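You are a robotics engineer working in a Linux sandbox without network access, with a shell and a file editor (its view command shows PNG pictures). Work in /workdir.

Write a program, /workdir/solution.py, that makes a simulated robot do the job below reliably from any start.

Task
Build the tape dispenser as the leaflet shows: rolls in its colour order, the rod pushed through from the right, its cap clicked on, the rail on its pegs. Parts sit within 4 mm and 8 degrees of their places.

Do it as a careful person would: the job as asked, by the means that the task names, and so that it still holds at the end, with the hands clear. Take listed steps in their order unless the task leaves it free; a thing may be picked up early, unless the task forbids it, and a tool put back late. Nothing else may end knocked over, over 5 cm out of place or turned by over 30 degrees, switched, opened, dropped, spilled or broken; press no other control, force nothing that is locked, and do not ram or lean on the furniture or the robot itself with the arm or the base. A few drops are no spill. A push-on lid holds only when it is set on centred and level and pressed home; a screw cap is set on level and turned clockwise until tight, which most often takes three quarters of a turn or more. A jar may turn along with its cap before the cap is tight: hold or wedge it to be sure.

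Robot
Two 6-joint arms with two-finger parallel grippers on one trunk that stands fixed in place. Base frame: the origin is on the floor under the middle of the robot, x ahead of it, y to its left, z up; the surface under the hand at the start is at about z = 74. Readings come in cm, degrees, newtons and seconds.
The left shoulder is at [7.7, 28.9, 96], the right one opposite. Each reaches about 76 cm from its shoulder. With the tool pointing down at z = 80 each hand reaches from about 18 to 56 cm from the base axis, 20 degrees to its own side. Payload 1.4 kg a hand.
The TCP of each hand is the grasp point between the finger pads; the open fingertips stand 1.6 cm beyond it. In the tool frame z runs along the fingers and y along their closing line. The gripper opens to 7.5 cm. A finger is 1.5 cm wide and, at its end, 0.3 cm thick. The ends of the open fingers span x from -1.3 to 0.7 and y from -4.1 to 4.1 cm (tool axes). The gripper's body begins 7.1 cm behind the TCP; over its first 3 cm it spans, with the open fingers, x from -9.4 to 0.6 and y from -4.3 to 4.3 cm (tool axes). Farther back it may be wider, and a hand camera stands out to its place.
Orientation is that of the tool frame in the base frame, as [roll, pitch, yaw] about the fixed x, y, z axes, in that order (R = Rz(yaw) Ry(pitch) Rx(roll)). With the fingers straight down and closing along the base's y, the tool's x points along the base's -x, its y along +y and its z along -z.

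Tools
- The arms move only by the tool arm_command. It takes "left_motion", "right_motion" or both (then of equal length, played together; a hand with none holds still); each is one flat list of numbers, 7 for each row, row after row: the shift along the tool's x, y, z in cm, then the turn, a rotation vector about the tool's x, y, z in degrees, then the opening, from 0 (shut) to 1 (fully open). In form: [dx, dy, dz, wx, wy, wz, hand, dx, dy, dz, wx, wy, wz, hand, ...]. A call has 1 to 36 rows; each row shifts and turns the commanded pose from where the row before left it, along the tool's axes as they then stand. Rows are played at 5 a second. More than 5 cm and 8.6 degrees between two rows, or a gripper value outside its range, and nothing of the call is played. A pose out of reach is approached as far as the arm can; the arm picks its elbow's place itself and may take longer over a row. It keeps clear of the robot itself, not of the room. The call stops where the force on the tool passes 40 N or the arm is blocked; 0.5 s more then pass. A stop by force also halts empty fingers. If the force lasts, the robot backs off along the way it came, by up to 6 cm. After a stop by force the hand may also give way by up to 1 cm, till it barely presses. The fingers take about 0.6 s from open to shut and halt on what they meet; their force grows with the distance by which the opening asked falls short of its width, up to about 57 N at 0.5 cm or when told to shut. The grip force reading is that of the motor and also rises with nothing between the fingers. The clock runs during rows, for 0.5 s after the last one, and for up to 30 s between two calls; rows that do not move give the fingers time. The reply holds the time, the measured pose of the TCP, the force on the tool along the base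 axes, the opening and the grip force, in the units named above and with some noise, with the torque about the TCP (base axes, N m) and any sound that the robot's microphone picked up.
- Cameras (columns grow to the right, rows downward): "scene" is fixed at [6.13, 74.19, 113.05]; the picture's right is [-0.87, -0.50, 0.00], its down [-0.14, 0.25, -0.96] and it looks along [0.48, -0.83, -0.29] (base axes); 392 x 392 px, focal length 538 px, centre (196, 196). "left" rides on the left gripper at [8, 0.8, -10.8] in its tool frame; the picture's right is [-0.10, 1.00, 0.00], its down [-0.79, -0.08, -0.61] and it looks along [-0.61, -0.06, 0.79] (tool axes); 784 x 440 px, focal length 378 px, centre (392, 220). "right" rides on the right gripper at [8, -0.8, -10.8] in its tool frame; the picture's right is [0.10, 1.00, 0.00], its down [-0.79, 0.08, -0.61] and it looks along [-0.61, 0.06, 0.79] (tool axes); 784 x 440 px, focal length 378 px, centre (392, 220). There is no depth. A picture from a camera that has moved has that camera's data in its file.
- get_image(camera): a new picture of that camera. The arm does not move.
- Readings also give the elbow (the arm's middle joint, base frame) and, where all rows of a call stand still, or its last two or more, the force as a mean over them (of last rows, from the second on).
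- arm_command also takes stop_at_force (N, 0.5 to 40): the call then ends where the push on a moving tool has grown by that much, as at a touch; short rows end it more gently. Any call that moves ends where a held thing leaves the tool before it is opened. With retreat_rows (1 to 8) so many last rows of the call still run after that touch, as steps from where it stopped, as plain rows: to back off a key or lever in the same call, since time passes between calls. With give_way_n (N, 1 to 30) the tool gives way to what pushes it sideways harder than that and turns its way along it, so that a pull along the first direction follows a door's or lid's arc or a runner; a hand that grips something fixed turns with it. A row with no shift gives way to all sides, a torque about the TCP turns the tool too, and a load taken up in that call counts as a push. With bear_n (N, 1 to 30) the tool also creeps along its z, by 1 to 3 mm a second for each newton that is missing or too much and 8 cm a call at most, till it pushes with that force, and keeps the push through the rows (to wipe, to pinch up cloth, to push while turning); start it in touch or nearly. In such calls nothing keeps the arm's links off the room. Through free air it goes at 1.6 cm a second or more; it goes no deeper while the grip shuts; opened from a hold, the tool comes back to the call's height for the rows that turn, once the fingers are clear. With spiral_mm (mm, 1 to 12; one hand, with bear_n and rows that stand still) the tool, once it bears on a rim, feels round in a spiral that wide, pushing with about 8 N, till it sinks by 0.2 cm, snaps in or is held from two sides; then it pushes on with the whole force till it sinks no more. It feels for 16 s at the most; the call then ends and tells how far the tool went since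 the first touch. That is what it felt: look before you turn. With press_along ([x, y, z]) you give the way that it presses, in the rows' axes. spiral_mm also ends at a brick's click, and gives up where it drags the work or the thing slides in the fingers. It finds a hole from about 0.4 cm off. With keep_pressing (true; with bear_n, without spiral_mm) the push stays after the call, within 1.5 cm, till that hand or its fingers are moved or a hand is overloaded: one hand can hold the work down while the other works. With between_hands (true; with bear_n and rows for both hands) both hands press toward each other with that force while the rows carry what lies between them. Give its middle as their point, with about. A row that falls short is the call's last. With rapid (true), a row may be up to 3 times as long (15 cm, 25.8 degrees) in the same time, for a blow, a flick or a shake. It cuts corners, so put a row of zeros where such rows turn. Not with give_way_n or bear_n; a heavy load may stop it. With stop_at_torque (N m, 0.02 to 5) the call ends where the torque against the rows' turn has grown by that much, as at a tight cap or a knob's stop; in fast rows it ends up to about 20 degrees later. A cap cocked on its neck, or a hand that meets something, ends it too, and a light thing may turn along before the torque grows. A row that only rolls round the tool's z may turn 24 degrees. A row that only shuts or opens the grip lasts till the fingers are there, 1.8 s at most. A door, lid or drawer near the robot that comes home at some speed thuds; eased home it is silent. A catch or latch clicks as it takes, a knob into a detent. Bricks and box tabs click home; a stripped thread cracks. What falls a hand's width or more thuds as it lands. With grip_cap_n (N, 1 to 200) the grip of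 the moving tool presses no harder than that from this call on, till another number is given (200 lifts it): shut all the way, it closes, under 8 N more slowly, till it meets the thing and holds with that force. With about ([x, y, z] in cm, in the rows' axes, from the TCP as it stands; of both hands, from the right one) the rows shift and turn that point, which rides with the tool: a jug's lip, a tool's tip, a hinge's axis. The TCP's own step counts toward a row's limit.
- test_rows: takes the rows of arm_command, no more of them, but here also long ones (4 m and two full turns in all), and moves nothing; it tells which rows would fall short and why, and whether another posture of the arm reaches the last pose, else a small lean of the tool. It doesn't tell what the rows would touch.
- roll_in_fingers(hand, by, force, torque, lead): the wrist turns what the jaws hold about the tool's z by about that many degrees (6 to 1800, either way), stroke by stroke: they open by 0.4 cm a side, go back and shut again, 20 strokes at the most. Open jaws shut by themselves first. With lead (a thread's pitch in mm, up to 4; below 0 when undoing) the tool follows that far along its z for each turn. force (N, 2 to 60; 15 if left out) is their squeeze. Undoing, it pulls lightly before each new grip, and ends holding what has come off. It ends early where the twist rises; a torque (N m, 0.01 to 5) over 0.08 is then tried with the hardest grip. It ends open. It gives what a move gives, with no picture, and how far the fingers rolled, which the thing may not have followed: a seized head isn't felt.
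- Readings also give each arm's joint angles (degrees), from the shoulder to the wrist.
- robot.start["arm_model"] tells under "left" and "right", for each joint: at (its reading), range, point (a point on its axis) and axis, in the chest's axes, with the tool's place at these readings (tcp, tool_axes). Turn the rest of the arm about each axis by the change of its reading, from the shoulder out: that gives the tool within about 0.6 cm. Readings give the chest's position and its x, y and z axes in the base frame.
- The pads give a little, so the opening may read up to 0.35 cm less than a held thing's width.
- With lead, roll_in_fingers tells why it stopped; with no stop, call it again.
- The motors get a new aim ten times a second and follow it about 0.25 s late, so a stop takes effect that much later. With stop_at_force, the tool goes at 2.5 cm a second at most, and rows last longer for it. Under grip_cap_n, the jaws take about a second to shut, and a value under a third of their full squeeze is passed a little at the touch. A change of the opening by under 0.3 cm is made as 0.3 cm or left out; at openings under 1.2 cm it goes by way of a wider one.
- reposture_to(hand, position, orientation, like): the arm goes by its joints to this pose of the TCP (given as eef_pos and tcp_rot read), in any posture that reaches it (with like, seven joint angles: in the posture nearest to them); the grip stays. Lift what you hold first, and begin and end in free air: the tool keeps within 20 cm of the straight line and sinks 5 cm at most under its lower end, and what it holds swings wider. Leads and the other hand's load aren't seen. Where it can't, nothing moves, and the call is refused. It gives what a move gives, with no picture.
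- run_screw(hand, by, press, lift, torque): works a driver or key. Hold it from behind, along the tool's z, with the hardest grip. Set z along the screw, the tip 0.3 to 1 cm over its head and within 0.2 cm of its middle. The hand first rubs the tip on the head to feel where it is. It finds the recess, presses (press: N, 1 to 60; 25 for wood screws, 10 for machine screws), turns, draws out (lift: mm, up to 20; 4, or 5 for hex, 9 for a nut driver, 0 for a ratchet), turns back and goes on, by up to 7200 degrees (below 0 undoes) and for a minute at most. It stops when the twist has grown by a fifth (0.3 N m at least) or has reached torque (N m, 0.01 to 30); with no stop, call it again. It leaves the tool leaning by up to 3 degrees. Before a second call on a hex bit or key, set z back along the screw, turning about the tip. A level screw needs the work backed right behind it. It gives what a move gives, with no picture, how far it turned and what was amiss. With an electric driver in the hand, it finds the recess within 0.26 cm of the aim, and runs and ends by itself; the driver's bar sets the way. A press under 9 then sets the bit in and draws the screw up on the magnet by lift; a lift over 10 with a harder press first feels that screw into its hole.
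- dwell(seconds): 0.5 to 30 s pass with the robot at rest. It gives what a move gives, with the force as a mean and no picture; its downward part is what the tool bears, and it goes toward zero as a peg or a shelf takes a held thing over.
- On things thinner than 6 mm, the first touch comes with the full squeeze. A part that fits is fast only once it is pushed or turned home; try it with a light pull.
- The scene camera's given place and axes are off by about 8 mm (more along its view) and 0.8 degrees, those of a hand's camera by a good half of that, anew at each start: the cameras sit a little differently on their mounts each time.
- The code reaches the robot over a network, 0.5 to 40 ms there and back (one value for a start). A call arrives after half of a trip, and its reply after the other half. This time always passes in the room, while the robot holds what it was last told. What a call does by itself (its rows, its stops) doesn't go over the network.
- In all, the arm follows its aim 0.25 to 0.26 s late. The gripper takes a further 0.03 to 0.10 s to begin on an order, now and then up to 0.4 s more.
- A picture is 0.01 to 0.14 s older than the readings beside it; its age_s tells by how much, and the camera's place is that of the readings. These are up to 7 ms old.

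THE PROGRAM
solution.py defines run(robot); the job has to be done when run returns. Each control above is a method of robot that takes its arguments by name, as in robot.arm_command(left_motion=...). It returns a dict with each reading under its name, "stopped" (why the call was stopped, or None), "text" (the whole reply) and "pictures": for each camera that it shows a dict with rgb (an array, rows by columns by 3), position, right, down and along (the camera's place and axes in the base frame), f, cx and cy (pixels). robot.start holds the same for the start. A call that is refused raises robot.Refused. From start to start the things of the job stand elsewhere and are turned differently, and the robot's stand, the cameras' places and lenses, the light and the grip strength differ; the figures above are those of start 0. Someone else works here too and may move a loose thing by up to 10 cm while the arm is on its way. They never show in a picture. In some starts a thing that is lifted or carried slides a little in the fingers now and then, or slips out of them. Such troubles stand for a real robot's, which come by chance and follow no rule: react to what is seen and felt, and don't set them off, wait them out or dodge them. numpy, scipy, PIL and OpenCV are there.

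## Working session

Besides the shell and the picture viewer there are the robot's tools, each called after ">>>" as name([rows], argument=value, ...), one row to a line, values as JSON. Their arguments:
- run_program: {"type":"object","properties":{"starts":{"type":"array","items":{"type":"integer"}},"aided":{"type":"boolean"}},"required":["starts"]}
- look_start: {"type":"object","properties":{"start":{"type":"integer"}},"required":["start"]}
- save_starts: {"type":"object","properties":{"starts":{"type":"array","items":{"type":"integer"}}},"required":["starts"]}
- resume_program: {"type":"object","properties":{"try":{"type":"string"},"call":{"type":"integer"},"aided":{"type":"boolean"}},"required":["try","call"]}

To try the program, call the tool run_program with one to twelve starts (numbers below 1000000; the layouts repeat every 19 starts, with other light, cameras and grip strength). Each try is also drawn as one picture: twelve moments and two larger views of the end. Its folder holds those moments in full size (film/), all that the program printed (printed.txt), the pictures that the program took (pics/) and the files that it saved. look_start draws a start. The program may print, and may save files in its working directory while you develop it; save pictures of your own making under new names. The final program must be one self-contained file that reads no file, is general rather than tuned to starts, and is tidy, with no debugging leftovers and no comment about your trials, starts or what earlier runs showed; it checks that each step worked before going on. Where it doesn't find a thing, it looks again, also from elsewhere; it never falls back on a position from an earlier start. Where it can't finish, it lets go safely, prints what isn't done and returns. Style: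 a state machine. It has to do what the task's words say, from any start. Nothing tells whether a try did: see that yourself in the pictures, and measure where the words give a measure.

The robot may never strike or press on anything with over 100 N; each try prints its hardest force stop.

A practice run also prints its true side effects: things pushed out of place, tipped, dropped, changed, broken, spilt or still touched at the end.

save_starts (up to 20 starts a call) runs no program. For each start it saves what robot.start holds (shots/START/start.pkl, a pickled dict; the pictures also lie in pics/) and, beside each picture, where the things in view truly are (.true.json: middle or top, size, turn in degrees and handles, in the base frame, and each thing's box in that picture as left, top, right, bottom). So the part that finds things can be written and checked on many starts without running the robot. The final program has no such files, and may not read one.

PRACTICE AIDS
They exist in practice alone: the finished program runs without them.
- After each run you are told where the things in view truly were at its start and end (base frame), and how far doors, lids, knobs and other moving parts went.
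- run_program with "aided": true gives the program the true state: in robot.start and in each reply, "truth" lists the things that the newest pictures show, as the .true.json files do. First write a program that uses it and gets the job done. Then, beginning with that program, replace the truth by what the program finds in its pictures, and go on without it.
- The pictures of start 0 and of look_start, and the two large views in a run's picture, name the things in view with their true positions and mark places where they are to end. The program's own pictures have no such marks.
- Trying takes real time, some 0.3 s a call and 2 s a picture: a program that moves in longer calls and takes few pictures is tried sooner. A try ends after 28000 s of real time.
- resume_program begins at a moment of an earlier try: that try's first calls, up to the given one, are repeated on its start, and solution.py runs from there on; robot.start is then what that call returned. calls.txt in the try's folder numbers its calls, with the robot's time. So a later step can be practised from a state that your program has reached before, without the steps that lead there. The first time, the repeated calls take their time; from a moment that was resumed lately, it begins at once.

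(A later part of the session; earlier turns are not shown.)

```bash
cd /workdir && ls && wc -l src/*.py && cat src/a_head.py src/b_kin.py
```

```text
build.py
core.py
dbg.py
dims.py
e1.py
fit1.py
grid.py
kin.py
lib0.py
lib1.py
meas.py
mont.py
p11.py
pics
prep.py
prep2.py
runs
shots
solution.py
src
start0
t1.py
t10.py
t11.py
t12.py
t2.py
t3.py
t4.py
t5.py
t6.py
t7.py
t8.py
t9.py
v
x1.py
x2.py
  174 src/a_head.py
  145 src/b_kin.py
  221 src/c_view.py
  161 src/d_fit.py
   74 src/e_parts.py
  186 src/f_arm.py
   76 src/g_find.py
 1037 total
"""Builds the washi tape dispenser from its leaflet with two soft arms.

All lengths are in cm. Work is done in the frame of the blue board: origin in the middle of
its top, x away from the robot, y to the left. The board's printed grid gives the true pose
of a hand camera in every picture, and the parts are located by fitting their outlines.
"""
import itertools

import cv2
import numpy as np
from scipy.spatial import ConvexHull

EYE = np.eye(3)
X, Y, Z = EYE


class Trouble(Exception):
    """A step did not work; the state machine looks again and decides what to do."""


# ---------------------------------------------------------------- geometry

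def cross(a, b):
    return np.array([a[1] * b[2] - a[2] * b[1], a[2] * b[0] - a[0] * b[2], a[0] * b[1] - a[1] * b[0]])


def unit(v):
    return v / max(np.linalg.norm(v), 1e-12)


def turn(w):
    """Rotation matrix of a rotation vector in radians."""
    return cv2.Rodrigues(np.asarray(w, float))[0]


def rotvec(R):
    w = np.array([R[2, 1] - R[1, 2], R[0, 2] - R[2, 0], R[1, 0] - R[0, 1]]) / 2
    s, c = np.linalg.norm(w), (np.trace(R) - 1) / 2
    if s < 1e-3 and c < 0:
        return cv2.Rodrigues(np.ascontiguousarray(R))[0].ravel()
    return w * (np.arctan2(s, c) / s if s > 1e-9 else 1.0)


def frame(R=EYE, p=(0, 0, 0)):
    T = np.eye(4)
    T[:3, :3], T[:3, 3] = R, p
    return T


def shift(x=0.0, y=0.0, z=0.0):
    return frame(p=(x, y, z))


def spin(axis, degrees):
    return frame(turn(np.asarray(axis) * np.radians(degrees)))


def flat(x, y, yaw, z=0.0):
    return shift(x, y, z) @ spin(Z, yaw)


def inverse(T):
    return frame(T[:3, :3].T, -T[:3, :3].T @ T[:3, 3])


def apply(T, points):
    return np.asarray(points, float) @ T[:3, :3].T + T[:3, 3]


def difference(A, B):
    """Shift and rotation vector, in the outer axes, that take pose A to pose B."""
    return np.concatenate([B[:3, 3] - A[:3, 3], rotvec(B[:3, :3] @ A[:3, :3].T)])


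def nudge(T, d):
    return frame(turn(d[3:]) @ T[:3, :3], T[:3, 3] + d[:3])


def apart(A, B):
    """Distance in cm and angle in degrees between two poses."""
    d = difference(A, B)
    return np.linalg.norm(d[:3]), np.degrees(np.linalg.norm(d[3:]))


def yaw_of(T):
    return np.degrees(np.arctan2(-T[0, 1], T[1, 1]))


def wrap(degrees, period=360.0):
    return (degrees + period / 2) % period - period / 2


def angle_about(axis, a, b):
    return np.arctan2(axis @ cross(a, b), a @ b - (a @ axis) * (b @ axis))


def square_up(M):
    u, _, v = np.linalg.svd(np.asarray(M, float))
    return u @ v


def box(x, y, z):
    return np.array(list(itertools.product(x, y, z)), float)


def ring(radius, y, count=24, centre=(0.0, 0.0)):
    """Points of a circle about an axis along y."""
    a = np.arange(count) * 2 * np.pi / count
    return np.c_[centre[0] + radius * np.cos(a), np.full(count, y), centre[1] + radius * np.sin(a)]


def drum(radius, y0, y1, count=24):
    return np.vstack([ring(radius, y0, count), ring(radius, y1, count)])


class Solid:
    """A convex body."""

    def __init__(self, points):
        points = np.asarray(points, float)
        hull = ConvexHull(points)
        self.points = points[hull.vertices]
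        self.planes = np.unique(hull.equations.round(5), axis=0)
        self.centre = self.points.mean(0)
        self.radius = np.linalg.norm(self.points - self.centre, axis=1).max()
        edges = [points[hull.simplices[i, k - 1]] - points[hull.simplices[i, k - 2]]
                 for i, row in enumerate(hull.neighbors) for k, j in enumerate(row)
                 if hull.equations[i, :3] @ hull.equations[j, :3] < 0.9999]
        directions = []
        for edge in map(unit, sorted(edges, key=lambda e: -e @ e)):
            if len(directions) < 6 and all(abs(edge @ d) < 0.999 for d in directions):
                directions.append(edge)
        self.directions = np.array(directions)

    def gap(self, other, pose):
        """Lower bound of the distance to another body at a pose in this one's frame; negative in overlap."""
        R = pose[:3, :3]
        crossed = np.cross(self.directions[:, None], other.directions @ R.T).reshape(-1, 3)
        lengths = np.linalg.norm(crossed, axis=1)
        points = apply(pose, other.points)
        axes = np.vstack([self.planes[:, :3], other.planes[:, :3] @ R.T, unit(points.mean(0) - self.centre),
                          crossed[lengths > 0.05] / lengths[lengths > 0.05, None]])
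        mine, theirs = self.points @ axes.T, points @ axes.T
        return max((theirs.min(0) - mine.max(0)).max(), (mine.min(0) - theirs.max(0)).max())

    def blocks(self, eye, points, margin):
        """Which of the sight lines from the eye to the points pass through the body."""
        height = self.planes[:, :3] @ eye + self.planes[:, 3] - margin
        rate = (points - eye) @ self.planes[:, :3].T
        t = -height / np.where(np.abs(rate) < 1e-9, 1e-9, rate)
        enter = np.where(rate < 0, t, 0).max(1)
        leave = np.where(rate >= 0, t, 1).min(1)
        return enter < leave


def clearance(these, those, enough=3.0):
    """The least distance between two lists of (solid, pose), or `enough` if it is more."""
    if not these or not those:
        return enough
    a, b = (np.array([[*apply(T, s.centre), s.radius] for s, T in group]) for group in (these, those))
    bounds = np.linalg.norm(a[:, None, :3] - b[:, :3], axis=2) - a[:, None, 3] - b[:, 3]
    least = enough
    for i, j in zip(*np.unravel_index(np.argsort(bounds, axis=None), bounds.shape)):
        if bounds[i, j] >= least:
            break
        relative = inverse(these[i][1]) @ those[j][1]
        for one, other, T in ((these[i][0], those[j][0], relative), (those[j][0], these[i][0], inverse(relative))):
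            if (one.planes @ np.r_[apply(T, other.centre), 1]).max() - other.radius >= least:
                break
        else:
            least = min(least, these[i][0].gap(those[j][0], relative))
    return least


# ---------------------------------------------------------------- arm model

JOINTS = [0, 1, 3, 4, 5, 6]


class Kinematics:
    """The arm as its motors know it, in the robot's base frame; angles in degrees."""

    def __init__(self, start, hand):
        model = start["arm_model"][hand]
        chest = frame(square_up(np.array(start["chest axes"]).T), start["chest position"])
        self.at = np.array(model["at"], float)[JOINTS]
        self.limits = np.array(model["range"], float)[JOINTS]
        self.points = apply(chest, model["point"])[JOINTS]
        self.axes = np.array([unit(chest[:3, :3] @ model["axis"][j]) for j in JOINTS])
        self.tool = chest @ frame(square_up(np.array(model["tool_axes"]).T), model["tcp"])
        point, axis = self.points[5], self.axes[5]
        self.wrist = point + axis * ((self.points[4] - point) @ axis)
        self.wrist_in_tool = apply(inverse(self.tool), self.wrist)

    def chain(self, q):
        """The tool's pose and a point and the axis of every joint."""
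        R, t, points, axes = EYE, np.zeros(3), [], []
        for point, axis, angle in zip(self.points, self.axes, np.radians(q - self.at)):
            points.append(R @ point + t)
            axes.append(R @ axis)
            R = R @ turn(axis * angle)
            t = points[-1] - R @ point
        return frame(R, t) @ self.tool, np.array(points), np.array(axes)

    def forward(self, q):
        return self.chain(q)[0]

    def jacobian(self, q):
        """Tool shift (cm) and turn (radians) for each degree of each joint."""
        T, points, axes = self.chain(q)
        return np.radians(np.vstack([np.cross(axes, T[:3, 3] - points).T, axes.T]))

    def inverse(self, T):
        """Joint angles with the elbow up, or None if the pose is too far."""
        p, (up, pitch, _, _, sway, roll) = self.points, self.axes
        wrist = apply(T, self.wrist_in_tool)
        swing = angle_about(up, self.wrist - p[0], wrist - p[0])
        back = turn(-up * swing)
        wrist = p[0] + back @ (wrist - p[0])
        D = back @ T[:3, :3] @ self.tool[:3, :3].T
        side = pitch @ cross(sway, roll)
        lean = (np.arcsin(np.clip(pitch @ D @ roll, -1, 1)) - np.arcsin(pitch @ roll)) * np.sign(side)
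        leaned = turn(sway * lean)
        total = angle_about(pitch, leaned @ roll, D @ roll)
        pitched = turn(pitch * total)
        twist = angle_about(roll, sway, (pitched @ leaned).T @ D @ sway)
        reach = wrist - pitched @ (self.wrist - p[3]) - p[1]
        upper, fore = p[2] - p[1], p[3] - p[2]
        bend = (reach @ reach - upper @ upper - fore @ fore) / (2 * np.linalg.norm(upper) * np.linalg.norm(fore))
        if abs(bend) > 1:
            return None
        rest = angle_about(pitch, upper, fore)
        elbow = np.sign(rest) * np.arccos(bend) - rest
        shoulder = angle_about(pitch, upper + turn(pitch * elbow) @ fore, reach)
        q = self.at + np.degrees([swing, shoulder, elbow, total - shoulder - elbow, lean, twist])
        middle = self.limits.mean(1)
        return middle + wrap(q - middle)


class Calibration:
    """Where the hand truly is for given motor angles, learnt from the camera's fixes on the board.

    Its unknowns are the joints' zero errors, their sag under gravity, their play and the
    board's place. What they leave unexplained at the newest fix is applied near that fix.
    """

    MEAN = np.array([0] * 6 + [0.0, 0.3, 0.4, 0.3, 0.3, 0.0] + [0.15] * 6 + [0] * 4, float)
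    SPREAD = np.array([0.7, 1, 2, 2.5, 2.5, 4] + [0.01, 0.3, 0.4, 0.4, 0.4, 0.01] + [0.08] * 6 + [1.5, 1.5, 0.3, 2])
    NOISE = np.array([0.12, 0.12, 0.1, 0.005, 0.005, 0.004])

    def __init__(self, kinematics, board):
        self.kin = kinematics
        self.value = self.MEAN.copy()
        self.value[18:21] = board
        self.cov = np.diag(self.SPREAD ** 2)
        self.anchor, self.rest = None, np.zeros(6)

    def gravity(self, q):
        T, points, axes = self.kin.chain(q)
        centres = [points[1:3].mean(0), points[2:4].mean(0), points[4], points[5] + 5 * T[:3, 2]]
        torque = np.zeros(6)
        for centre, mass, last in zip(centres, (1.0, 0.8, 0.5, 0.9), (1, 2, 3, 5)):
            arm = centre - points[:last + 1]
            torque[:last + 1] += 0.0981 * mass * (arm[:, 0] * axes[:last + 1, 1] - arm[:, 1] * axes[:last + 1, 0])
        return (torque - [0, 6, 4.7, 0.4, 0, 0]) * [1, 0.2, 1, 1, 1, 1]

    @staticmethod
    def board(value):
        return flat(value[18], value[19], value[21], value[20])

    @staticmethod
    def offsets(value, gravity, side):
        return value[:6] + value[6:12] * gravity - value[12:18] * side

    def modelled(self, q, side, value=None, gravity=None):
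        value = self.value if value is None else value
        gravity = self.gravity(q) if gravity is None else gravity
        return inverse(self.board(value)) @ self.kin.forward(q + self.offsets(value, gravity, side))

    def local(self, T):
        if self.anchor is None:
            return np.zeros(6)
        far, angle = apart(self.anchor, T)
        return self.rest * np.exp(-(far / 20) ** 2 - (angle / 60) ** 2)

    def pose(self, q, side):
        T = self.modelled(q, side)
        return nudge(T, self.local(T))

    def joints(self, T, side=0.0):
        q = self.kin.inverse(self.board(self.value) @ nudge(T, -self.local(T)))
        return None if q is None else q - self.offsets(self.value, self.gravity(q), side)

    def linear(self, q, side):
        gravity = self.gravity(q)
        T = self.modelled(q, side, self.value, gravity)
        steps = np.eye(len(self.value)) * 0.01
        return T, np.array([difference(T, self.modelled(q, side, self.value + s, gravity)) for s in steps]).T / 0.01

    def misfit(self, q, side, poses):
        """Squared Mahalanobis distance of each of these true poses from the expected one."""
        T, H = self.linear(q, side)
        weight = np.linalg.inv(H @ self.cov @ H.T + np.diag((1.5 * self.NOISE) ** 2))
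        errors = np.array([difference(T, P) for P in poses])
        return np.einsum("ni,ij,nj->n", errors, weight, errors)

    def learn(self, q, side, true):
        before = self.value.copy()
        for _ in range(2):
            T, H = self.linear(q, side)
            gain = self.cov @ H.T @ np.linalg.inv(H @ self.cov @ H.T + np.diag(self.NOISE ** 2))
            self.value = before + gain @ (difference(T, true) + H @ (self.value - before))
        self.cov = self.cov - gain @ H @ self.cov
        self.cov = (self.cov + self.cov.T) / 2

    def pin(self, q, side, true):
        self.anchor, self.rest = true, difference(self.modelled(q, side), true)
```

```bash
cd /workdir && cat src/c_view.py src/d_fit.py
```

```text
# ---------------------------------------------------------------- pictures

GRID = 2.0
BOARD = np.array([17.0, 43.0])
MAT_COLOUR = np.array([101.0, 120.0, 158.0])


def sample(image, uv):
    """Bilinear samples at pixel coordinates; zero outside the picture."""
    points = (uv.reshape(-1, 2) - 0.5).clip(-9999, 9999).astype(np.float32)
    padded = np.zeros((-(-max(len(points), 1) // 1000) * 1000, 2), np.float32)
    padded[:len(points)] = points
    out = cv2.remap(image, padded.reshape(-1, 1000, 2), None, cv2.INTER_LINEAR, borderValue=0)
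    return out.reshape((-1,) + image.shape[2:])[:len(points)].reshape(uv.shape[:-1] + image.shape[2:])


def ramp(value, low, high):
    return np.clip((value - low) / (high - low), 0, 1)


def square(size):
    return np.ones((size, size), np.uint8)


class View:
    """One picture of a hand camera, with the camera's pose and the fingers in front of it."""

    def __init__(self, picture):
        self.raw = np.asarray(picture["rgb"])[..., :3].astype(np.float32)
        self.f, self.centre = picture["f"], np.array([picture["cx"], picture["cy"]])
        self.size = np.array(self.raw.shape[1::-1])
        self.given = frame(square_up(np.array([picture[k] for k in ("right", "down", "along")]).T), picture["position"])
        self.pose, self.fixed, self.fingers, self.tool = None, False, [], None
        self.rgb = self.balanced()
        smooth = np.log(cv2.GaussianBlur(self.rgb, (0, 0), 1.0) + 8)
        self.warm = smooth[..., 0] - smooth[..., 2]
        self.tint = smooth[..., 0] + smooth[..., 2] - 2 * smooth[..., 1]
        self.hue, self.chroma = np.degrees(np.arctan2(self.tint, self.warm)), np.hypot(self.tint, self.warm)
        self.light = smooth[..., 1] - np.log(MAT_COLOUR[1] + 8)
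        self.maps = {}

    def balanced(self):
        """The picture scaled so that the mat has about its standard colour."""
        small = cv2.GaussianBlur(self.raw, (0, 0), 2)[::4, ::4] + 4
        r, g, b = cv2.split(small)
        mat = (b > 1.33 * r) & (b > 1.15 * g) & (g > r) & (g < 1.4 * r) & (b > 80)
        if mat.sum() < 300:
            return self.raw
        gain = (MAT_COLOUR + 4) / np.median(small[mat], axis=0)
        return self.raw * (gain[1] * (gain / gain[1]) ** 0.6).astype(np.float32)

    def map(self, colour):
        """How much each pixel looks like that material, from 0 to 1."""
        if colour not in self.maps:
            self.maps[colour] = COLOURS[colour](self).astype(np.float32)
        return self.maps[colour]

    def hued(self, low, high, chroma):
        half = (high - low) / 2
        return (1 - ramp(np.abs(wrap(self.hue - low - half)), half - 3, half + 3)) * ramp(self.chroma, 0.8 * chroma, 1.2 * chroma)

    def rays(self, uv):
        return np.c_[(uv - self.centre) / self.f, np.ones(len(uv))]

    def project(self, points, pose=None):
        local = apply(inverse(self.pose if pose is None else pose), points)
        return self.centre + self.f * local[..., :2] / np.maximum(local[..., 2:], 0.5)

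    def inside(self, uv, border=2):
        return ((uv > border) & (uv < self.size - border)).all(-1)

    def onto(self, uv, z, pose=None):
        """Where the sight lines of these pixels meet the level z."""
        pose = self.pose if pose is None else pose
        rays = self.rays(uv) @ pose[:3, :3].T
        return pose[:3, 3] + rays * ((z - pose[2, 3]) / np.minimum(rays[:, 2], -1e-3))[:, None]

    def clear(self):
        """The pixels that the hands do not cover."""
        if "clear" not in self.maps:
            mask = np.ones(self.raw.shape[:2], np.uint8)
            for solid, T in self.fingers:
                points = apply(T, solid.points)
                if apply(inverse(self.pose), points)[:, 2].max() > 2:
                    cv2.fillConvexPoly(mask, cv2.convexHull(self.project(points).clip(-9999, 9999).astype(np.int32)), 0)
            self.maps["clear"] = cv2.erode(mask, square(11)).astype(np.float32)
        return self.maps["clear"]

    def hidden(self, points, others=(), margin=0.12, fingers=True):
        """Which points lie behind the fingers or behind one of the (solid, pose) pairs."""
        eye, out = self.pose[:3, 3], np.zeros(len(points), bool)
        rays = points - eye
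        rays = rays / np.linalg.norm(rays, axis=1, keepdims=True)
        for solid, T in itertools.chain(self.fingers if fingers else (), others):
            middle = apply(T, solid.centre) - eye
            close = middle @ middle - np.maximum(rays @ middle, 0) ** 2 < (solid.radius + 3 * abs(margin)) ** 2
            if close.any():
                back = inverse(T)
                out[close] |= solid.blocks(apply(back, eye), apply(back, points[close]), margin)
        return out


def band(value, low, high, soft):
    return ramp(value, low - soft, low + soft) * (1 - ramp(value, high - soft, high + soft))


COLOURS = {
    "mat": lambda v: v.hued(143, 179, 0.24) * (1 - ramp(v.chroma, 0.6, 0.7)) * ramp(v.light, -1.3, -1.0),
    "white": lambda v: band(v.warm, -0.17, 0.24, 0.05) * band(v.tint, -0.17, 0.14, 0.04) * ramp(v.light, -0.6, -0.3),
    "wood": lambda v: np.maximum(v.hued(-22, 20, 0.25), v.hued(-50, 20, 0.13) * ramp(v.raw[..., 0], 240, 250)),
    "dark": lambda v: band(v.warm, -0.33, 0.33, 0.05) * (1 - ramp(v.light, 0.0, 0.25)),
    "red": lambda v: v.hued(26, 56, 0.42),
    "pink": lambda v: v.hued(56, 93, 0.17),
    "purple": lambda v: v.hued(95, 136, 0.24),
    "blue": lambda v: np.maximum(v.hued(180, 228, 0.2), v.hued(162, 200, 0.62)),
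    "green": lambda v: v.hued(234, 292, 0.22),
    "yellow": lambda v: v.hued(298, 338, 0.2),
}


def grid_points(view):
    """Sub-pixel points on the mat's thin bright lines, with the lines' normals."""
    mat = cv2.morphologyEx((view.map("mat") > 0.5).astype(np.uint8), cv2.MORPH_CLOSE, square(3))
    mat = cv2.erode(mat, square(7), borderValue=0) > 0
    if mat.sum() < 2000:
        return np.zeros((0, 2)), np.zeros((0, 2))
    grey = cv2.GaussianBlur(np.log(view.raw[..., :2].sum(2) + 30), (0, 0), 1.1)
    gx, gy = (cv2.Sobel(grey, cv2.CV_32F, i, 1 - i) / 8 for i in (1, 0))
    xx, xy, yy = (cv2.Sobel(grey, cv2.CV_32F, i, 2 - i) / 4 for i in (2, 1, 0))
    angle = np.arctan2(cv2.GaussianBlur(2 * gx * gy, (0, 0), 3), cv2.GaussianBlur(gx * gx - gy * gy, (0, 0), 3)) / 2
    nx, ny = np.cos(angle), np.sin(angle)
    crest = -(xx * nx * nx + 2 * xy * nx * ny + yy * ny * ny)
    offset = (gx * nx + gy * ny) / np.maximum(crest, 1e-6)
    on = mat & (crest > max(2.6 * np.median(np.abs((xx - yy)[mat])), 0.002)) & (np.abs(offset) < 0.6)
    rows, columns = np.nonzero(on)
    normals = np.c_[nx[on], ny[on]]
    return np.c_[columns, rows] + 0.5 + normals * offset[on][:, None], normals


def grid_fix(view, guess):
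    """The camera's pose from the grid, true up to whole cells; None if the grid is not clear."""
    uv, normals = grid_points(view)
    if len(uv) < 200:
        return None
    R, t, rays = guess[:3, :3], guess[:3, 3], view.rays(uv)
    planes = np.cross(rays, np.c_[-normals[:, 1], normals[:, 0], np.zeros(len(uv))])
    planes /= np.linalg.norm(planes, axis=1, keepdims=True)
    for scale in (0.2, 0.15, 0.1, 0.07, 0.05, 0.04, 0.03, 0.03):
        turned = planes @ R.T
        along = np.abs(turned[:, :2]).argmin(1)
        error, J = turned[np.arange(len(uv)), along], np.cross(turned, EYE[along])
        weighted = J.T / (1 + (error / scale) ** 2) ** 2
        R = turn(-np.linalg.solve(weighted @ J + 0.3 * EYE, weighted @ error)) @ R
    keep = (np.abs(error) < 0.12) & (rays @ R[2] < -0.3 * np.linalg.norm(rays, axis=1))
    rays, across = rays[keep], 1 - along[keep]
    if min((across == 0).sum(), (across == 1).sum()) < 50:
        return None
    index = np.arange(len(rays))
    few = np.concatenate([index[across == k][::max(1, (across == k).sum() // 350)] for k in (0, 1)])
    heights = t[2] + np.arange(-2.5, 2.51, 0.1)

    def regularity(rotation):
        d = rays[few] @ rotation.T
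        waves = np.exp(-2j * np.pi / GRID * heights[:, None] * d[np.arange(len(few)), across[few]] / d[:, 2])
        sums = np.array([waves[:, across[few] == k].mean(1) for k in (0, 1)])
        i = np.abs(sums).sum(0).argmax()
        return np.abs(sums[:, i]).sum(), rotation, heights[i], -np.angle(sums[:, i]) * GRID / 2 / np.pi

    best = max(regularity(R), regularity(guess[:3, :3]), key=lambda b: b[0])
    for step in (0.02, 0.01, 0.005):
        for _ in range(4):
            tried = max((regularity(turn(s * step * a) @ best[1]) for a in EYE for s in (1, -1)), key=lambda b: b[0])
            if tried[0] <= best[0]:
                break
            best = tried
    _, R, height, phase = best
    t = np.r_[phase + GRID * np.round((t[:2] - phase) / GRID), height]
    for scale in (5, 4, 3, 2, 1.5, 1, 0.7, 0.5, 0.5):
        d = rays @ R.T
        on_line = t - d * (t[2] / d[:, 2])[:, None]
        on_line[index, across] = np.round(on_line[index, across] / GRID) * GRID
        direction = EYE[1 - across]
        planes = np.cross(on_line - t, direction)
        pixels = view.f / np.linalg.norm((planes @ R)[:, :2], axis=1)
        error = (planes * d).sum(1) * pixels
        J = np.c_[-np.cross(direction, d), np.cross(d, planes)] * pixels[:, None]
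        weighted = J.T / (1 + (error / scale) ** 2) ** 2
        information = weighted @ J + np.diag([1, 1, 1, 100, 100, 100])
        step = -np.linalg.solve(information, weighted @ error)
        t, R = t + step[:3], turn(step[3:]) @ R
    good = np.abs(error) < 1
    clear = min(good[across == k].mean() for k in (0, 1)) > 0.6
    if not clear or np.sqrt(np.diag(np.linalg.inv(information))[:3].max()) > 0.1:
        return None
    return frame(R, t)


def edge_cells(view, pose):
    """By how many cells the pose is off along x and along y, where a rim of the board shows it."""
    mat = cv2.morphologyEx(view.map("mat"), cv2.MORPH_CLOSE, square(3))
    table = np.maximum(view.map("wood"), ramp(view.raw[..., 1], 225, 240))
    u, v = np.meshgrid(np.arange(4, view.size[0], 8), np.arange(4, view.size[1], 8))
    solid = cv2.erode(mat, square(7))[v, u] > 0.5
    ground = view.onto(np.c_[u[solid], v[solid]], 0, pose)
    ground = ground[np.linalg.norm(ground - pose[:3, 3], axis=1) < 3 * pose[2, 3]]
    cells = [None, None]
    for k in (0, 1) if len(ground) > 50 else ():
        best = 8.0
        run = np.arange(ground[:, 1 - k].min(), ground[:, 1 - k].max(), 0.5)
        for sign in (1, -1):
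            outer = np.sort(sign * ground[:, k])[-4]
            for rim in 1 + GRID * (np.floor((outer - 1) / GRID) + np.arange(3)):
                points = np.zeros((3, len(run), 3))
                points[..., 1 - k], points[..., k] = run, sign * (rim + np.array([[-0.45], [0.45], [1.5]]))
                uv = view.project(points, pose)
                length = 0.5 * (sample(mat, uv[0]) * (1 - sample(mat, uv[1])) * sample(table, uv[2]) > 0.5).sum()
                if length > best:
                    best, cells[k] = length, int(round(sign * (BOARD[k] - rim) / GRID))
    return cells


# ---------------------------------------------------------------- fitting outlines

def along_path(points, spacing):
    """Evenly spaced points of a polyline, with its direction at each."""
    points = np.asarray(points, float)
    steps = np.diff(points, axis=0)
    lengths = np.maximum(np.linalg.norm(steps, axis=1), 1e-9)
    ends = np.cumsum(lengths)
    count = max(int(ends[-1] / spacing), 1)
    at = (np.arange(count) + 0.5) * ends[-1] / count
    i = np.searchsorted(ends, at)
    directions = steps[i] / lengths[i, None]
    return points[i + 1] - directions * (ends[i] - at)[:, None], directions


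def closed(points):
    return np.vstack([points, points[:1]])


class Shape:
    """A rigid part: convex bodies, and borders of its faces that show as edges.

    A border is a polyline and its face's normal; the face lies to the left of it. The colour
    is one for all, or one for each outlined body.
    """

    def __init__(self, colour, bodies, outlined=(), borders=(), spacing=0.3):
        self.colours, self.spacing = (colour,) if isinstance(colour, str) else colour, spacing
        self.solids = [Solid(points) for points in bodies]
        self.outlined = [self.solids[i] for i in outlined]
        self.points = np.vstack([solid.points for solid in self.solids])
        self.borders = np.zeros((0, 4, 3))
        for path, normal in borders:
            points, directions = along_path(path, spacing)
            normals = np.tile(np.asarray(normal, float), (len(points), 1))
            self.borders = np.vstack([self.borders, np.stack([points, directions, np.cross(normals, directions), normals], 1)])

    def at(self, pose):
        return [(solid, pose) for solid in self.solids]

    def edges(self, view, pose, others):
        """Visible edge points in the part's frame, their outward picture normals, and their body (-1 on borders)."""
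        eye = apply(inverse(pose), view.pose[:3, 3])
        sight = eye - self.borders[:, 0]
        facing = (sight * self.borders[:, 3]).sum(1) > 0.15 * np.linalg.norm(sight, axis=1)
        rows = [self.borders[facing, :3]]
        for solid in self.outlined:
            hull = cv2.convexHull(view.project(apply(pose, solid.points)).astype(np.float32), returnPoints=False).ravel()
            points, directions = along_path(closed(solid.points[hull]), self.spacing)
            rows.append(np.stack([points, directions, solid.centre - points], 1))
        points, directions, inward = np.vstack(rows).transpose(1, 0, 2)
        body = np.repeat(np.arange(len(rows)) - 1, [len(row) for row in rows])
        uv, ahead, within = (view.project(apply(pose, points + 0.01 * d)) for d in (0, directions, inward))
        normals = (ahead - uv)[:, ::-1] * [1, -1]
        normals /= np.maximum(np.linalg.norm(normals, axis=1, keepdims=True), 1e-9)
        normals *= -np.sign(((within - uv) * normals).sum(1, keepdims=True))
        keep = view.inside(uv, 6) & (apply(inverse(view.pose) @ pose, points)[:, 2] > 2)
        if keep.any():
            world = apply(pose, points[keep])
            keep[keep] = ~view.hidden(world, others) & ~view.hidden(world, self.at(pose), -0.03, fingers=False)
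        return points[keep], normals[keep], body[keep]


def edge_candidates(view, colours, uv, normals, body, reach):
    """Offsets along the normals at which the picture has an edge of that material, and their scores."""
    t = np.arange(-reach - 4, reach + 5)
    line = uv[:, None] + t[:, None] * normals[:, None]
    beside = 1.2 * normals[:, None, ::-1] * [1, -1]
    rgb = sum(sample(view.rgb, line + k * beside) for k in (-1, 0, 1)) / 3
    material = np.choose(body.clip(0, len(colours) - 1)[:, None], [sample(view.map(c), line) for c in colours])

    def moved(values, *offsets):
        return sum(values[:, 4 + k:len(t) - 4 + k] for k in offsets) / len(offsets)

    slope = np.zeros(rgb.shape[:2])
    slope[:, 1:-1] = np.linalg.norm(rgb[:, 2:] - rgb[:, :-2], axis=2)
    before, here, after = (moved(slope, k) for k in (-1, 0, 1))
    step = np.linalg.norm(moved(rgb, 2, 3) - moved(rgb, -2, -3), axis=2)
    contrast = np.minimum(2 * here, step) / (moved(rgb, 0).mean(2) + 40)
    score = contrast ** 2 / (contrast ** 2 + 0.2 ** 2) * (0.15 + 0.85 * moved(material, -3, -4))
    score *= 1 - 0.5 * (body >= 0)[:, None] * moved(material, 3, 4)
    score *= (here >= before) & (here > after) & view.inside(line[:, 4:-4], 5)
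    return t[4:-4] + 0.5 * (after - before) / np.maximum(2 * here - before - after, 1e-6).clip(np.abs(after - before)), score


class Fit:
    """The pose at which a shape's edges match the pictures best, near an expected pose.

    The spread holds the expected error along (cm) and about (degrees) the shape's own axes.
    """

    def __init__(self, shape, expected, spread, views, others=()):
        self.shape, self.views, self.others, self.expected = shape, views, others, expected
        self.scale = np.r_[spread[:3], np.radians(spread[3:])]
        self.pose, self.state = expected, np.zeros(6)
        self.support, self.count, self.error = 0.0, 0, np.asarray(spread, float)
        if self.measure(None):
            self.guess()
            self.refine((3, 2))
        if self.measure(6):
            self.refine((2, 1.3, 1))
        if self.measure(4):
            self.refine((1, 0.8, 0.8))
            self.judge()

    def measure(self, reach):
        found = []
        for view in self.views:
            points, normals, body = self.shape.edges(view, self.pose, self.others)
            if len(points):
                T = inverse(view.pose) @ self.pose
                local = apply(T, points)
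                pull = np.c_[normals, -(normals * local[:, :2]).sum(1) / local[:, 2]] * view.f / local[:, 2:] @ T[:3, :3]
                J = np.c_[pull, np.cross(points, pull)] * self.scale
                found.append((view, view.project(apply(self.pose, points)), normals, body, J))
        if sum(len(f[1]) for f in found) < 8:
            return False
        self.J, self.step = np.vstack([f[4] for f in found]), np.zeros(6)
        self.reach = reach or int(np.clip(2.5 * np.percentile(np.linalg.norm(self.J, axis=1), 80), 6, 45))
        candidates = [edge_candidates(f[0], self.shape.colours, *f[1:4], self.reach) for f in found]
        self.offsets, self.scores = (np.vstack(c) for c in zip(*candidates))
        return True

    def guess(self):
        """Random search over the whole spread, narrowing round the best matches."""
        random, few = np.random.default_rng(0), slice(None, None, 1 + len(self.J) // 250)
        J, scores, rows = self.J[few], self.scores[few], np.arange(len(self.J[few]))
        best, width = np.zeros((1, 6)), 1.2
        for blur in (self.reach / 7, self.reach / 12, self.reach / 20, 0):
            blur = max(blur, 1.2)
            shifts = np.arange(-int(2.5 * blur), int(2.5 * blur) + 1)
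            padded = np.pad(scores, ((0, 0), (len(shifts), len(shifts))))
            profile = np.max([np.roll(padded, k, 1) * np.exp(-0.5 * (k / blur) ** 2) for k in shifts], axis=0)
            tried = np.vstack([best, best[random.integers(len(best), size=1500)] + width * random.normal(size=(1500, 6))])
            tried *= self.scale > 0
            columns = np.rint(tried @ J.T + self.reach + len(shifts)).astype(int).clip(0, profile.shape[1] - 1)
            merit = profile[rows, columns].mean(1) - 0.006 * (tried ** 2).sum(1)
            best, width = tried[np.argsort(-merit)[:12]], width / 2.5
        self.step = best[0]

    def matches(self, width):
        misses = self.offsets - (self.J @ self.step)[:, None]
        value = self.scores * np.exp(-0.5 * (misses / width) ** 2)
        rows, best = np.arange(len(value)), value.argmax(1)
        return self.offsets[rows, best], value[rows, best]

    def refine(self, widths):
        for width in widths:
            targets, weights = self.matches(width)
            weighted = self.J.T * weights * 0.5
            self.information = weighted @ self.J + np.eye(6)
            self.step = np.linalg.solve(self.information, weighted @ targets - self.state)
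        move = self.step * self.scale
        self.pose, self.state = self.pose @ frame(turn(move[3:]), move[:3]), self.state + self.step

    def judge(self):
        self.count, self.support = len(self.J), float((self.matches(1.2)[1] > 0.2).mean())
        error = np.sqrt(np.diag(np.linalg.inv(self.information))) * self.scale
        self.error = np.r_[error[:3], np.degrees(error[3:])]
```

```bash
cd /workdir && cat src/e_parts.py src/f_arm.py
```

```text
# ---------------------------------------------------------------- the hand and the parts

OPEN = 7.5
FINGER_BACK = [(0.57, 0.3, 1.45), (0.57, 0.36, 0.92), (0.57, 0.6, -0.18), (0.57, 0.73, -0.88), (0.57, 0.95, -1.58),
               (0.57, 1.4, -2.58), (0.57, 1.8, -3.58), (0.57, 2.2, -4.58), (0.57, 2.42, -5.08)]
FINGER_BLADE = [(-0.68, 0.03, 1.5), (-1.08, 0.05, 1.12), (-1.53, 0.06, 0.59), (-2.18, 0.08, -0.03),
                (-2.73, 0.11, -0.73), (-3.38, 0.15, -1.38), (-4.08, 0.2, -2.23)]
FINGER = [[(x, y, z) for z, far, thick in levels for x, y in ((0.6, 0), (0.6, thick), (far, 0), (far, 0.3))]
          for levels in ([(1.6, -0.55, 0.3), (-1.2, -3.3, 0.8)], [(-1.2, -3.3, 0.8), (-5.2, -7.0, 2.5), (-7.1, -9.4, 2.6)])]
FINGER_SOLIDS = {side: [Solid(np.array(points) * [1, side, 1]) for points in FINGER] for side in (1, -1)}
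PALM = Solid(box((-9.4, 0.65), (-5.6, 5.6), (-10.5, -6.5)))
WRIST = Solid(apply(shift(x=-4.4) @ spin(X, 90), drum(3.8, -22, -10, 8)))
FOREARM = Solid(box((-26, 4), (-4, 4), (-5, 5)))
CAMERA = Solid(np.vstack([box((7.0, 10.2), (-2, 2), (-13.4, -10)), box((-2,), (-1, 1), (-13.4, -11.5))]))


def finger_solids(tool, width):
    return [(solid, tool @ shift(y=side * width / 2)) for side in (1, -1) for solid in FINGER_SOLIDS[side]]


def hand_solids(tool, width):
    return finger_solids(tool, width) + [(PALM, tool), (WRIST, tool), (CAMERA, tool)]


def finger_outline(width):
    borders = []
    for side in (1, -1):
        back, blade = (np.array(path) * [1, side, 1] + side * width / 2 * Y for path in (FINGER_BACK, FINGER_BLADE))
        borders += [(back[::-side], X), (blade[::side], -side * Y)]
    return Shape("dark", [PALM.points - 9 * Z], borders=borders, spacing=0.15)


def rectangle(x, y, z):
    return closed(np.array([(-x, -y, z), (x, -y, z), (x, y, z), (-x, y, z)], float))


def bores(radius, half, sides=(1, -1)):
    return [(closed(ring(radius, side * half)[::side]), side * Y) for side in sides]


# Every part's frame has y along the rod and z up, as the part sits in the finished dispenser.
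DECK, PITCH, AXIS_X, AXIS_Z, PEG_X, PEG_Y = 2.6, 3.42, 1.2, 5.1, -3.6, 7.5
SLOTS = PITCH * (2.5 - np.arange(6))
CRADLES = PITCH * (2 - np.arange(5))


def base_shape():
    wings = [[(AXIS_X + side * x, y + d, DECK + z) for x, z in ((0.9, 0), (2.25, 1.25), (2.47, 1.0), (1.5, 0))
              for d in (-1.25, 1.25)] for y in CRADLES for side in (1, -1)]
    pegs = [box((PEG_X - 0.3, PEG_X + 0.3), (y - 0.3, y + 0.3), (DECK, 4.1)) for y in (PEG_Y, -PEG_Y)]
    borders = [(rectangle(4.8, 10.0, DECK - 0.02), Z), ([(-1.75, -8.7, DECK), (-1.75, 8.7, DECK)], Z)]
    borders += [([(AXIS_X - 0.8 * side, y + 0.35 * side, DECK), (AXIS_X + 0.8 * side, y + 0.35 * side, DECK)], Z)
                for y in SLOTS for side in (1, -1)]
    return Shape("white", [box((-4.8, 4.8), (-10, 10), (0, DECK))] + wings + pegs, borders=borders)


def divider_shape():
    corner = 1.4 * np.array([(np.cos(a), np.sin(a)) for a in np.radians(np.arange(0, 91, 18))]) + (1.4, 2.3)
    body = [(side * x, y, z) for x, z in [*corner, (2.8, -3.7)] for side in (1, -1) for y in (-0.25, 0.25)]
    return Shape("wood", [body], outlined=[0], borders=bores(0.6, 0.25), spacing=0.15)


def roll_shape(colour):
    return Shape(colour, [drum(2.2, -1.25, 1.25, 32)], outlined=[0], borders=bores(1.67, 1.25), spacing=0.2)


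BASE, DIVIDER = base_shape(), divider_shape()
CAP = Shape("red", [drum(1.2, -1.1, 1.1)], outlined=[0], borders=bores(0.5, 1.1, [-1]), spacing=0.1)
RAIL = Shape("wood", [box((-0.7, 0.7), (-9, 9), (-1.3, 1.3)), box((-0.15, 0.15), (-8.8, 8.8), (1.3, 1.7))], outlined=[0])
ROD = Shape(("red", "white"), [drum(1.2, -10.7, -8.7), np.vstack([drum(0.38, -8.7, 10.1, 12), ring(0.1, 10.7, 12)]) + 0.17 * Z],
            outlined=[0, 1], spacing=0.2)
ROLL_COLOURS = ("pink", "yellow", "green", "blue", "purple")


# ---------------------------------------------------------------- one arm

FRICTION = np.array([0.23, 0.65, 0.56, 0.35, 0.43, 0.45])   # degrees by which each joint trails its aim
PLAY = 0.15
BOARD_GUESS = (36.0, 0.0, 74.8)


def tool_axes(yaw=0.0, pitch=0.0, roll=0.0):
    """Fingers down with the camera on the near side, then leaned forward, sideways and turned."""
    return spin(Z, yaw) @ spin(X, roll) @ spin(Y, 180 - pitch)


def eased(count):
    return (1 - np.cos(np.pi * np.arange(1, count + 1) / count)) / 2


def send(paths, **options):
    """Plays joint aims and openings on one arm or both; tells why the motion was cut short, if it was."""
    arms = list(paths)
    for first in range(0, len(paths[arms[0]]), 36):
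        motions = {arm.hand + "_motion": arm.rows(paths[arm][first:first + 36]) for arm in arms}
        reply = arms[0].robot.arm_command(**motions, **options)
        for arm in arms:
            arm.read(reply)
        if reply["stopped"] or "short" in reply["text"]:
            for arm in arms:
                arm.resync()
            return reply["stopped"] or "fell short"
    return None


class Arm:
    """A hand with its camera. Poses are the true ones, in the board's frame."""

    def __init__(self, robot, hand):
        self.robot, self.hand, self.side = robot, hand, 1 if hand == "left" else -1
        self.kin = Kinematics(robot.start, hand)
        self.cal = Calibration(self.kin, BOARD_GUESS)
        self.q, self.slack, self.bias, self.mount = None, np.zeros(6), np.zeros(6), None
        self.read(robot.start)
        self.aim, self.opening = self.q, min(self.width, OPEN)

    def read(self, reply):
        roll, pitch, yaw = reply[self.hand + "_tcp_rot"]
        self.reading = shift(*reply[self.hand + "_eef_pos"]) @ spin(Z, yaw) @ spin(Y, pitch) @ spin(X, roll)
        rounded, q = np.array(reply[self.hand + "_joint angles"])[JOINTS], self.kin.inverse(self.reading)
        q = rounded if q is None or np.abs(q - rounded).max() > 3 else q
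        if self.q is not None:
            self.slack = np.clip(self.slack + (q - self.q) / PLAY, -1, 1)
        self.q, self.reply = q, reply
        self.width, self.squeeze = reply[self.hand + "_gripper_width"], reply[self.hand + "_grip_force"]

    def resync(self):
        self.aim = self.q + self.bias

    @property
    def pose(self):
        return self.cal.pose(self.q, self.slack)

    def joints(self, pose):
        """Motor angles for a pose, or None if it is not well within reach."""
        q = self.cal.joints(pose)
        if q is None or q[2] < 18 or (q < self.kin.limits[:, 0] + 3).any() or (q > self.kin.limits[:, 1] - 3).any():
            return None
        return q

    def strain(self, q):
        """How awkward a posture is: 0 when easy, about 1 near a limit."""
        room = np.minimum(q - self.kin.limits[:, 0], self.kin.limits[:, 1] - q)
        return (np.maximum(1 - room / 20, 0) ** 2).sum() + max((55 - q[2]) / 37, 0) ** 2

    def solids(self, q=None, width=None):
        """The hand and the forearm."""
        q = self.q if q is None else q
        tool, points, axes = self.kin.chain(q)
        along = unit(points[3] - points[2])
        forearm = inverse(tool) @ frame(np.array([along, axes[2], cross(along, axes[2])]).T, points[3])
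        pose = self.cal.pose(q, self.slack)
        return hand_solids(pose, self.width if width is None else width) + [(FOREARM, pose @ forearm)]

    def rows(self, path):
        numbers = []
        for aim, opening in path:
            step = inverse(self.kin.forward(self.aim)) @ self.kin.forward(aim)
            numbers += [*step[:3, 3], *np.degrees(rotvec(step[:3, :3])), min(max(opening / OPEN, 0), 1)]
            self.aim, self.opening = aim, opening
        return [float(n) for n in numbers]

    def play(self, aims, opening=None, **options):
        opening = self.opening if opening is None else opening
        return send({self: [(aim, opening) for aim in aims]}, **options)

    def led(self, path):
        """Aims that run ahead of a joint path by as much as friction holds each joint back."""
        path = np.array([self.q, *path])
        lead, aims = np.clip((self.aim - self.bias - self.q) / FRICTION, -1, 1), []
        for before, q in zip(path[:-1], path[1:]):
            lead = np.clip(lead + (q - before) / 0.08, -1, 1)
            aims.append(q + self.bias + FRICTION * lead)
        return aims

    def swing(self, goal, opening=None, speed=16.0):
        """Moves every joint evenly to its goal."""
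        poses = [self.kin.forward(self.q + s * (goal - self.q)) for s in np.linspace(0, 1, 7)]
        far, angle = 6 * np.max([apart(a, b) for a, b in zip(poses, poses[1:])], axis=0)
        count = int(np.pi / 2 * max(far * 5 / speed, angle / 7)) + 2
        return self.play(self.led([self.q + s * (goal - self.q) for s in eased(count)]), opening)

    def straight(self, goal, speed=4.0):
        """The joint path along a straight line to a pose."""
        here = self.pose
        way, (far, angle) = difference(here, goal), apart(here, goal)
        count = int(max(far * 5 / speed, angle / 4)) + 1
        path = [self.cal.joints(nudge(here, s * way), self.slack) for s in np.arange(count + 1) / count]
        if any(q is None for q in path):
            raise Trouble("a straight move is out of reach")
        return [q + (self.q - path[0]) * (1 - k / count) for k, q in enumerate(path)][1:]

    def line(self, goal, speed=4.0, opening=None, **options):
        return self.play(self.led(self.straight(goal, speed)), opening, **options)

    def settle(self, goal, tolerance=0.1, tries=3):
        """Shakes the joints ever less round their goal, so that friction lets them come to rest on it."""
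        q = self.cal.joints(goal)
        if q is None:
            raise Trouble("a pose is out of reach")
        shakes = FRICTION * np.array([(1, *signs) for signs in itertools.product((1, -1), repeat=5)])
        shake = shakes[np.linalg.norm(shakes @ self.kin.jacobian(q)[:3].T, axis=1).argmin()]
        for attempt in range(tries):
            self.play(self.ramp_to(q + self.bias) + [q + self.bias + shake * (-1) ** k * (2 - k / 10) for k in range(12)]
                      + [q + self.bias])
            self.slack = np.zeros(6)
            self.bias = self.bias + (0.5 if attempt else 0.75) * np.clip(q - self.q, -2, 2)
            far, angle = apart(self.pose, goal)
            if far < tolerance and angle < 4 * tolerance:
                break

    def ramp_to(self, aim):
        far, angle = apart(self.kin.forward(self.aim), self.kin.forward(aim))
        count = int(max(far, angle / 2)) + 1
        return [self.aim + (aim - self.aim) * (k + 1) / count for k in range(count)]

    def grip(self, opening, force=200):
        self.play([self.aim], opening, grip_cap_n=force)

    def picture(self):
        view = View(self.robot.get_image(camera=self.hand)["pictures"][self.hand])
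        if self.mount is None:
            self.find_mount(view)
        return view

    def find_mount(self, view):
        """Where the camera truly sits on the hand, from the outline of the open fingers."""
        view.pose = inverse(self.reading) @ view.given
        fit = Fit(finger_outline(self.width), np.eye(4), [0.45] * 3 + [0.4] * 3, [view])
        if fit.support > 0.8:
            self.mount = inverse(fit.pose) @ view.pose

    def look(self, free=True):
        """A picture with the camera's true pose. In free air it also teaches the calibration."""
        view, back = self.picture(), inverse(self.mount)
        view.pose = self.pose @ self.mount
        fix = grid_fix(view, view.pose)
        if fix is not None:
            fix = self.whole_cells(view, fix)
        if fix is not None:
            view.pose, view.fixed = fix, True
            if free:
                self.cal.learn(self.q, self.slack, fix @ back)
            self.cal.pin(self.q, self.slack, fix @ back)
        view.tool = view.pose @ back
        view.fingers = finger_solids(view.tool, self.width) + [(PALM, view.tool)]
        return view

    def whole_cells(self, view, fix):
        """Settles which grid cells are in view, by the calibration or else by the board's rims."""
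        if self.cal.anchor is not None:
            options = [shift(GRID * i, GRID * j) @ fix for i in range(-2, 3) for j in range(-2, 3)]
            misfit = self.cal.misfit(self.q, self.slack, [T @ inverse(self.mount) for T in options])
            best, second = np.sort(misfit)[:2]
            if best < 60 and second > 2 * best + 12:
                return options[misfit.argmin()]
        cells = edge_cells(view, fix)
        return None if None in cells else shift(GRID * cells[0], GRID * cells[1]) @ fix
```

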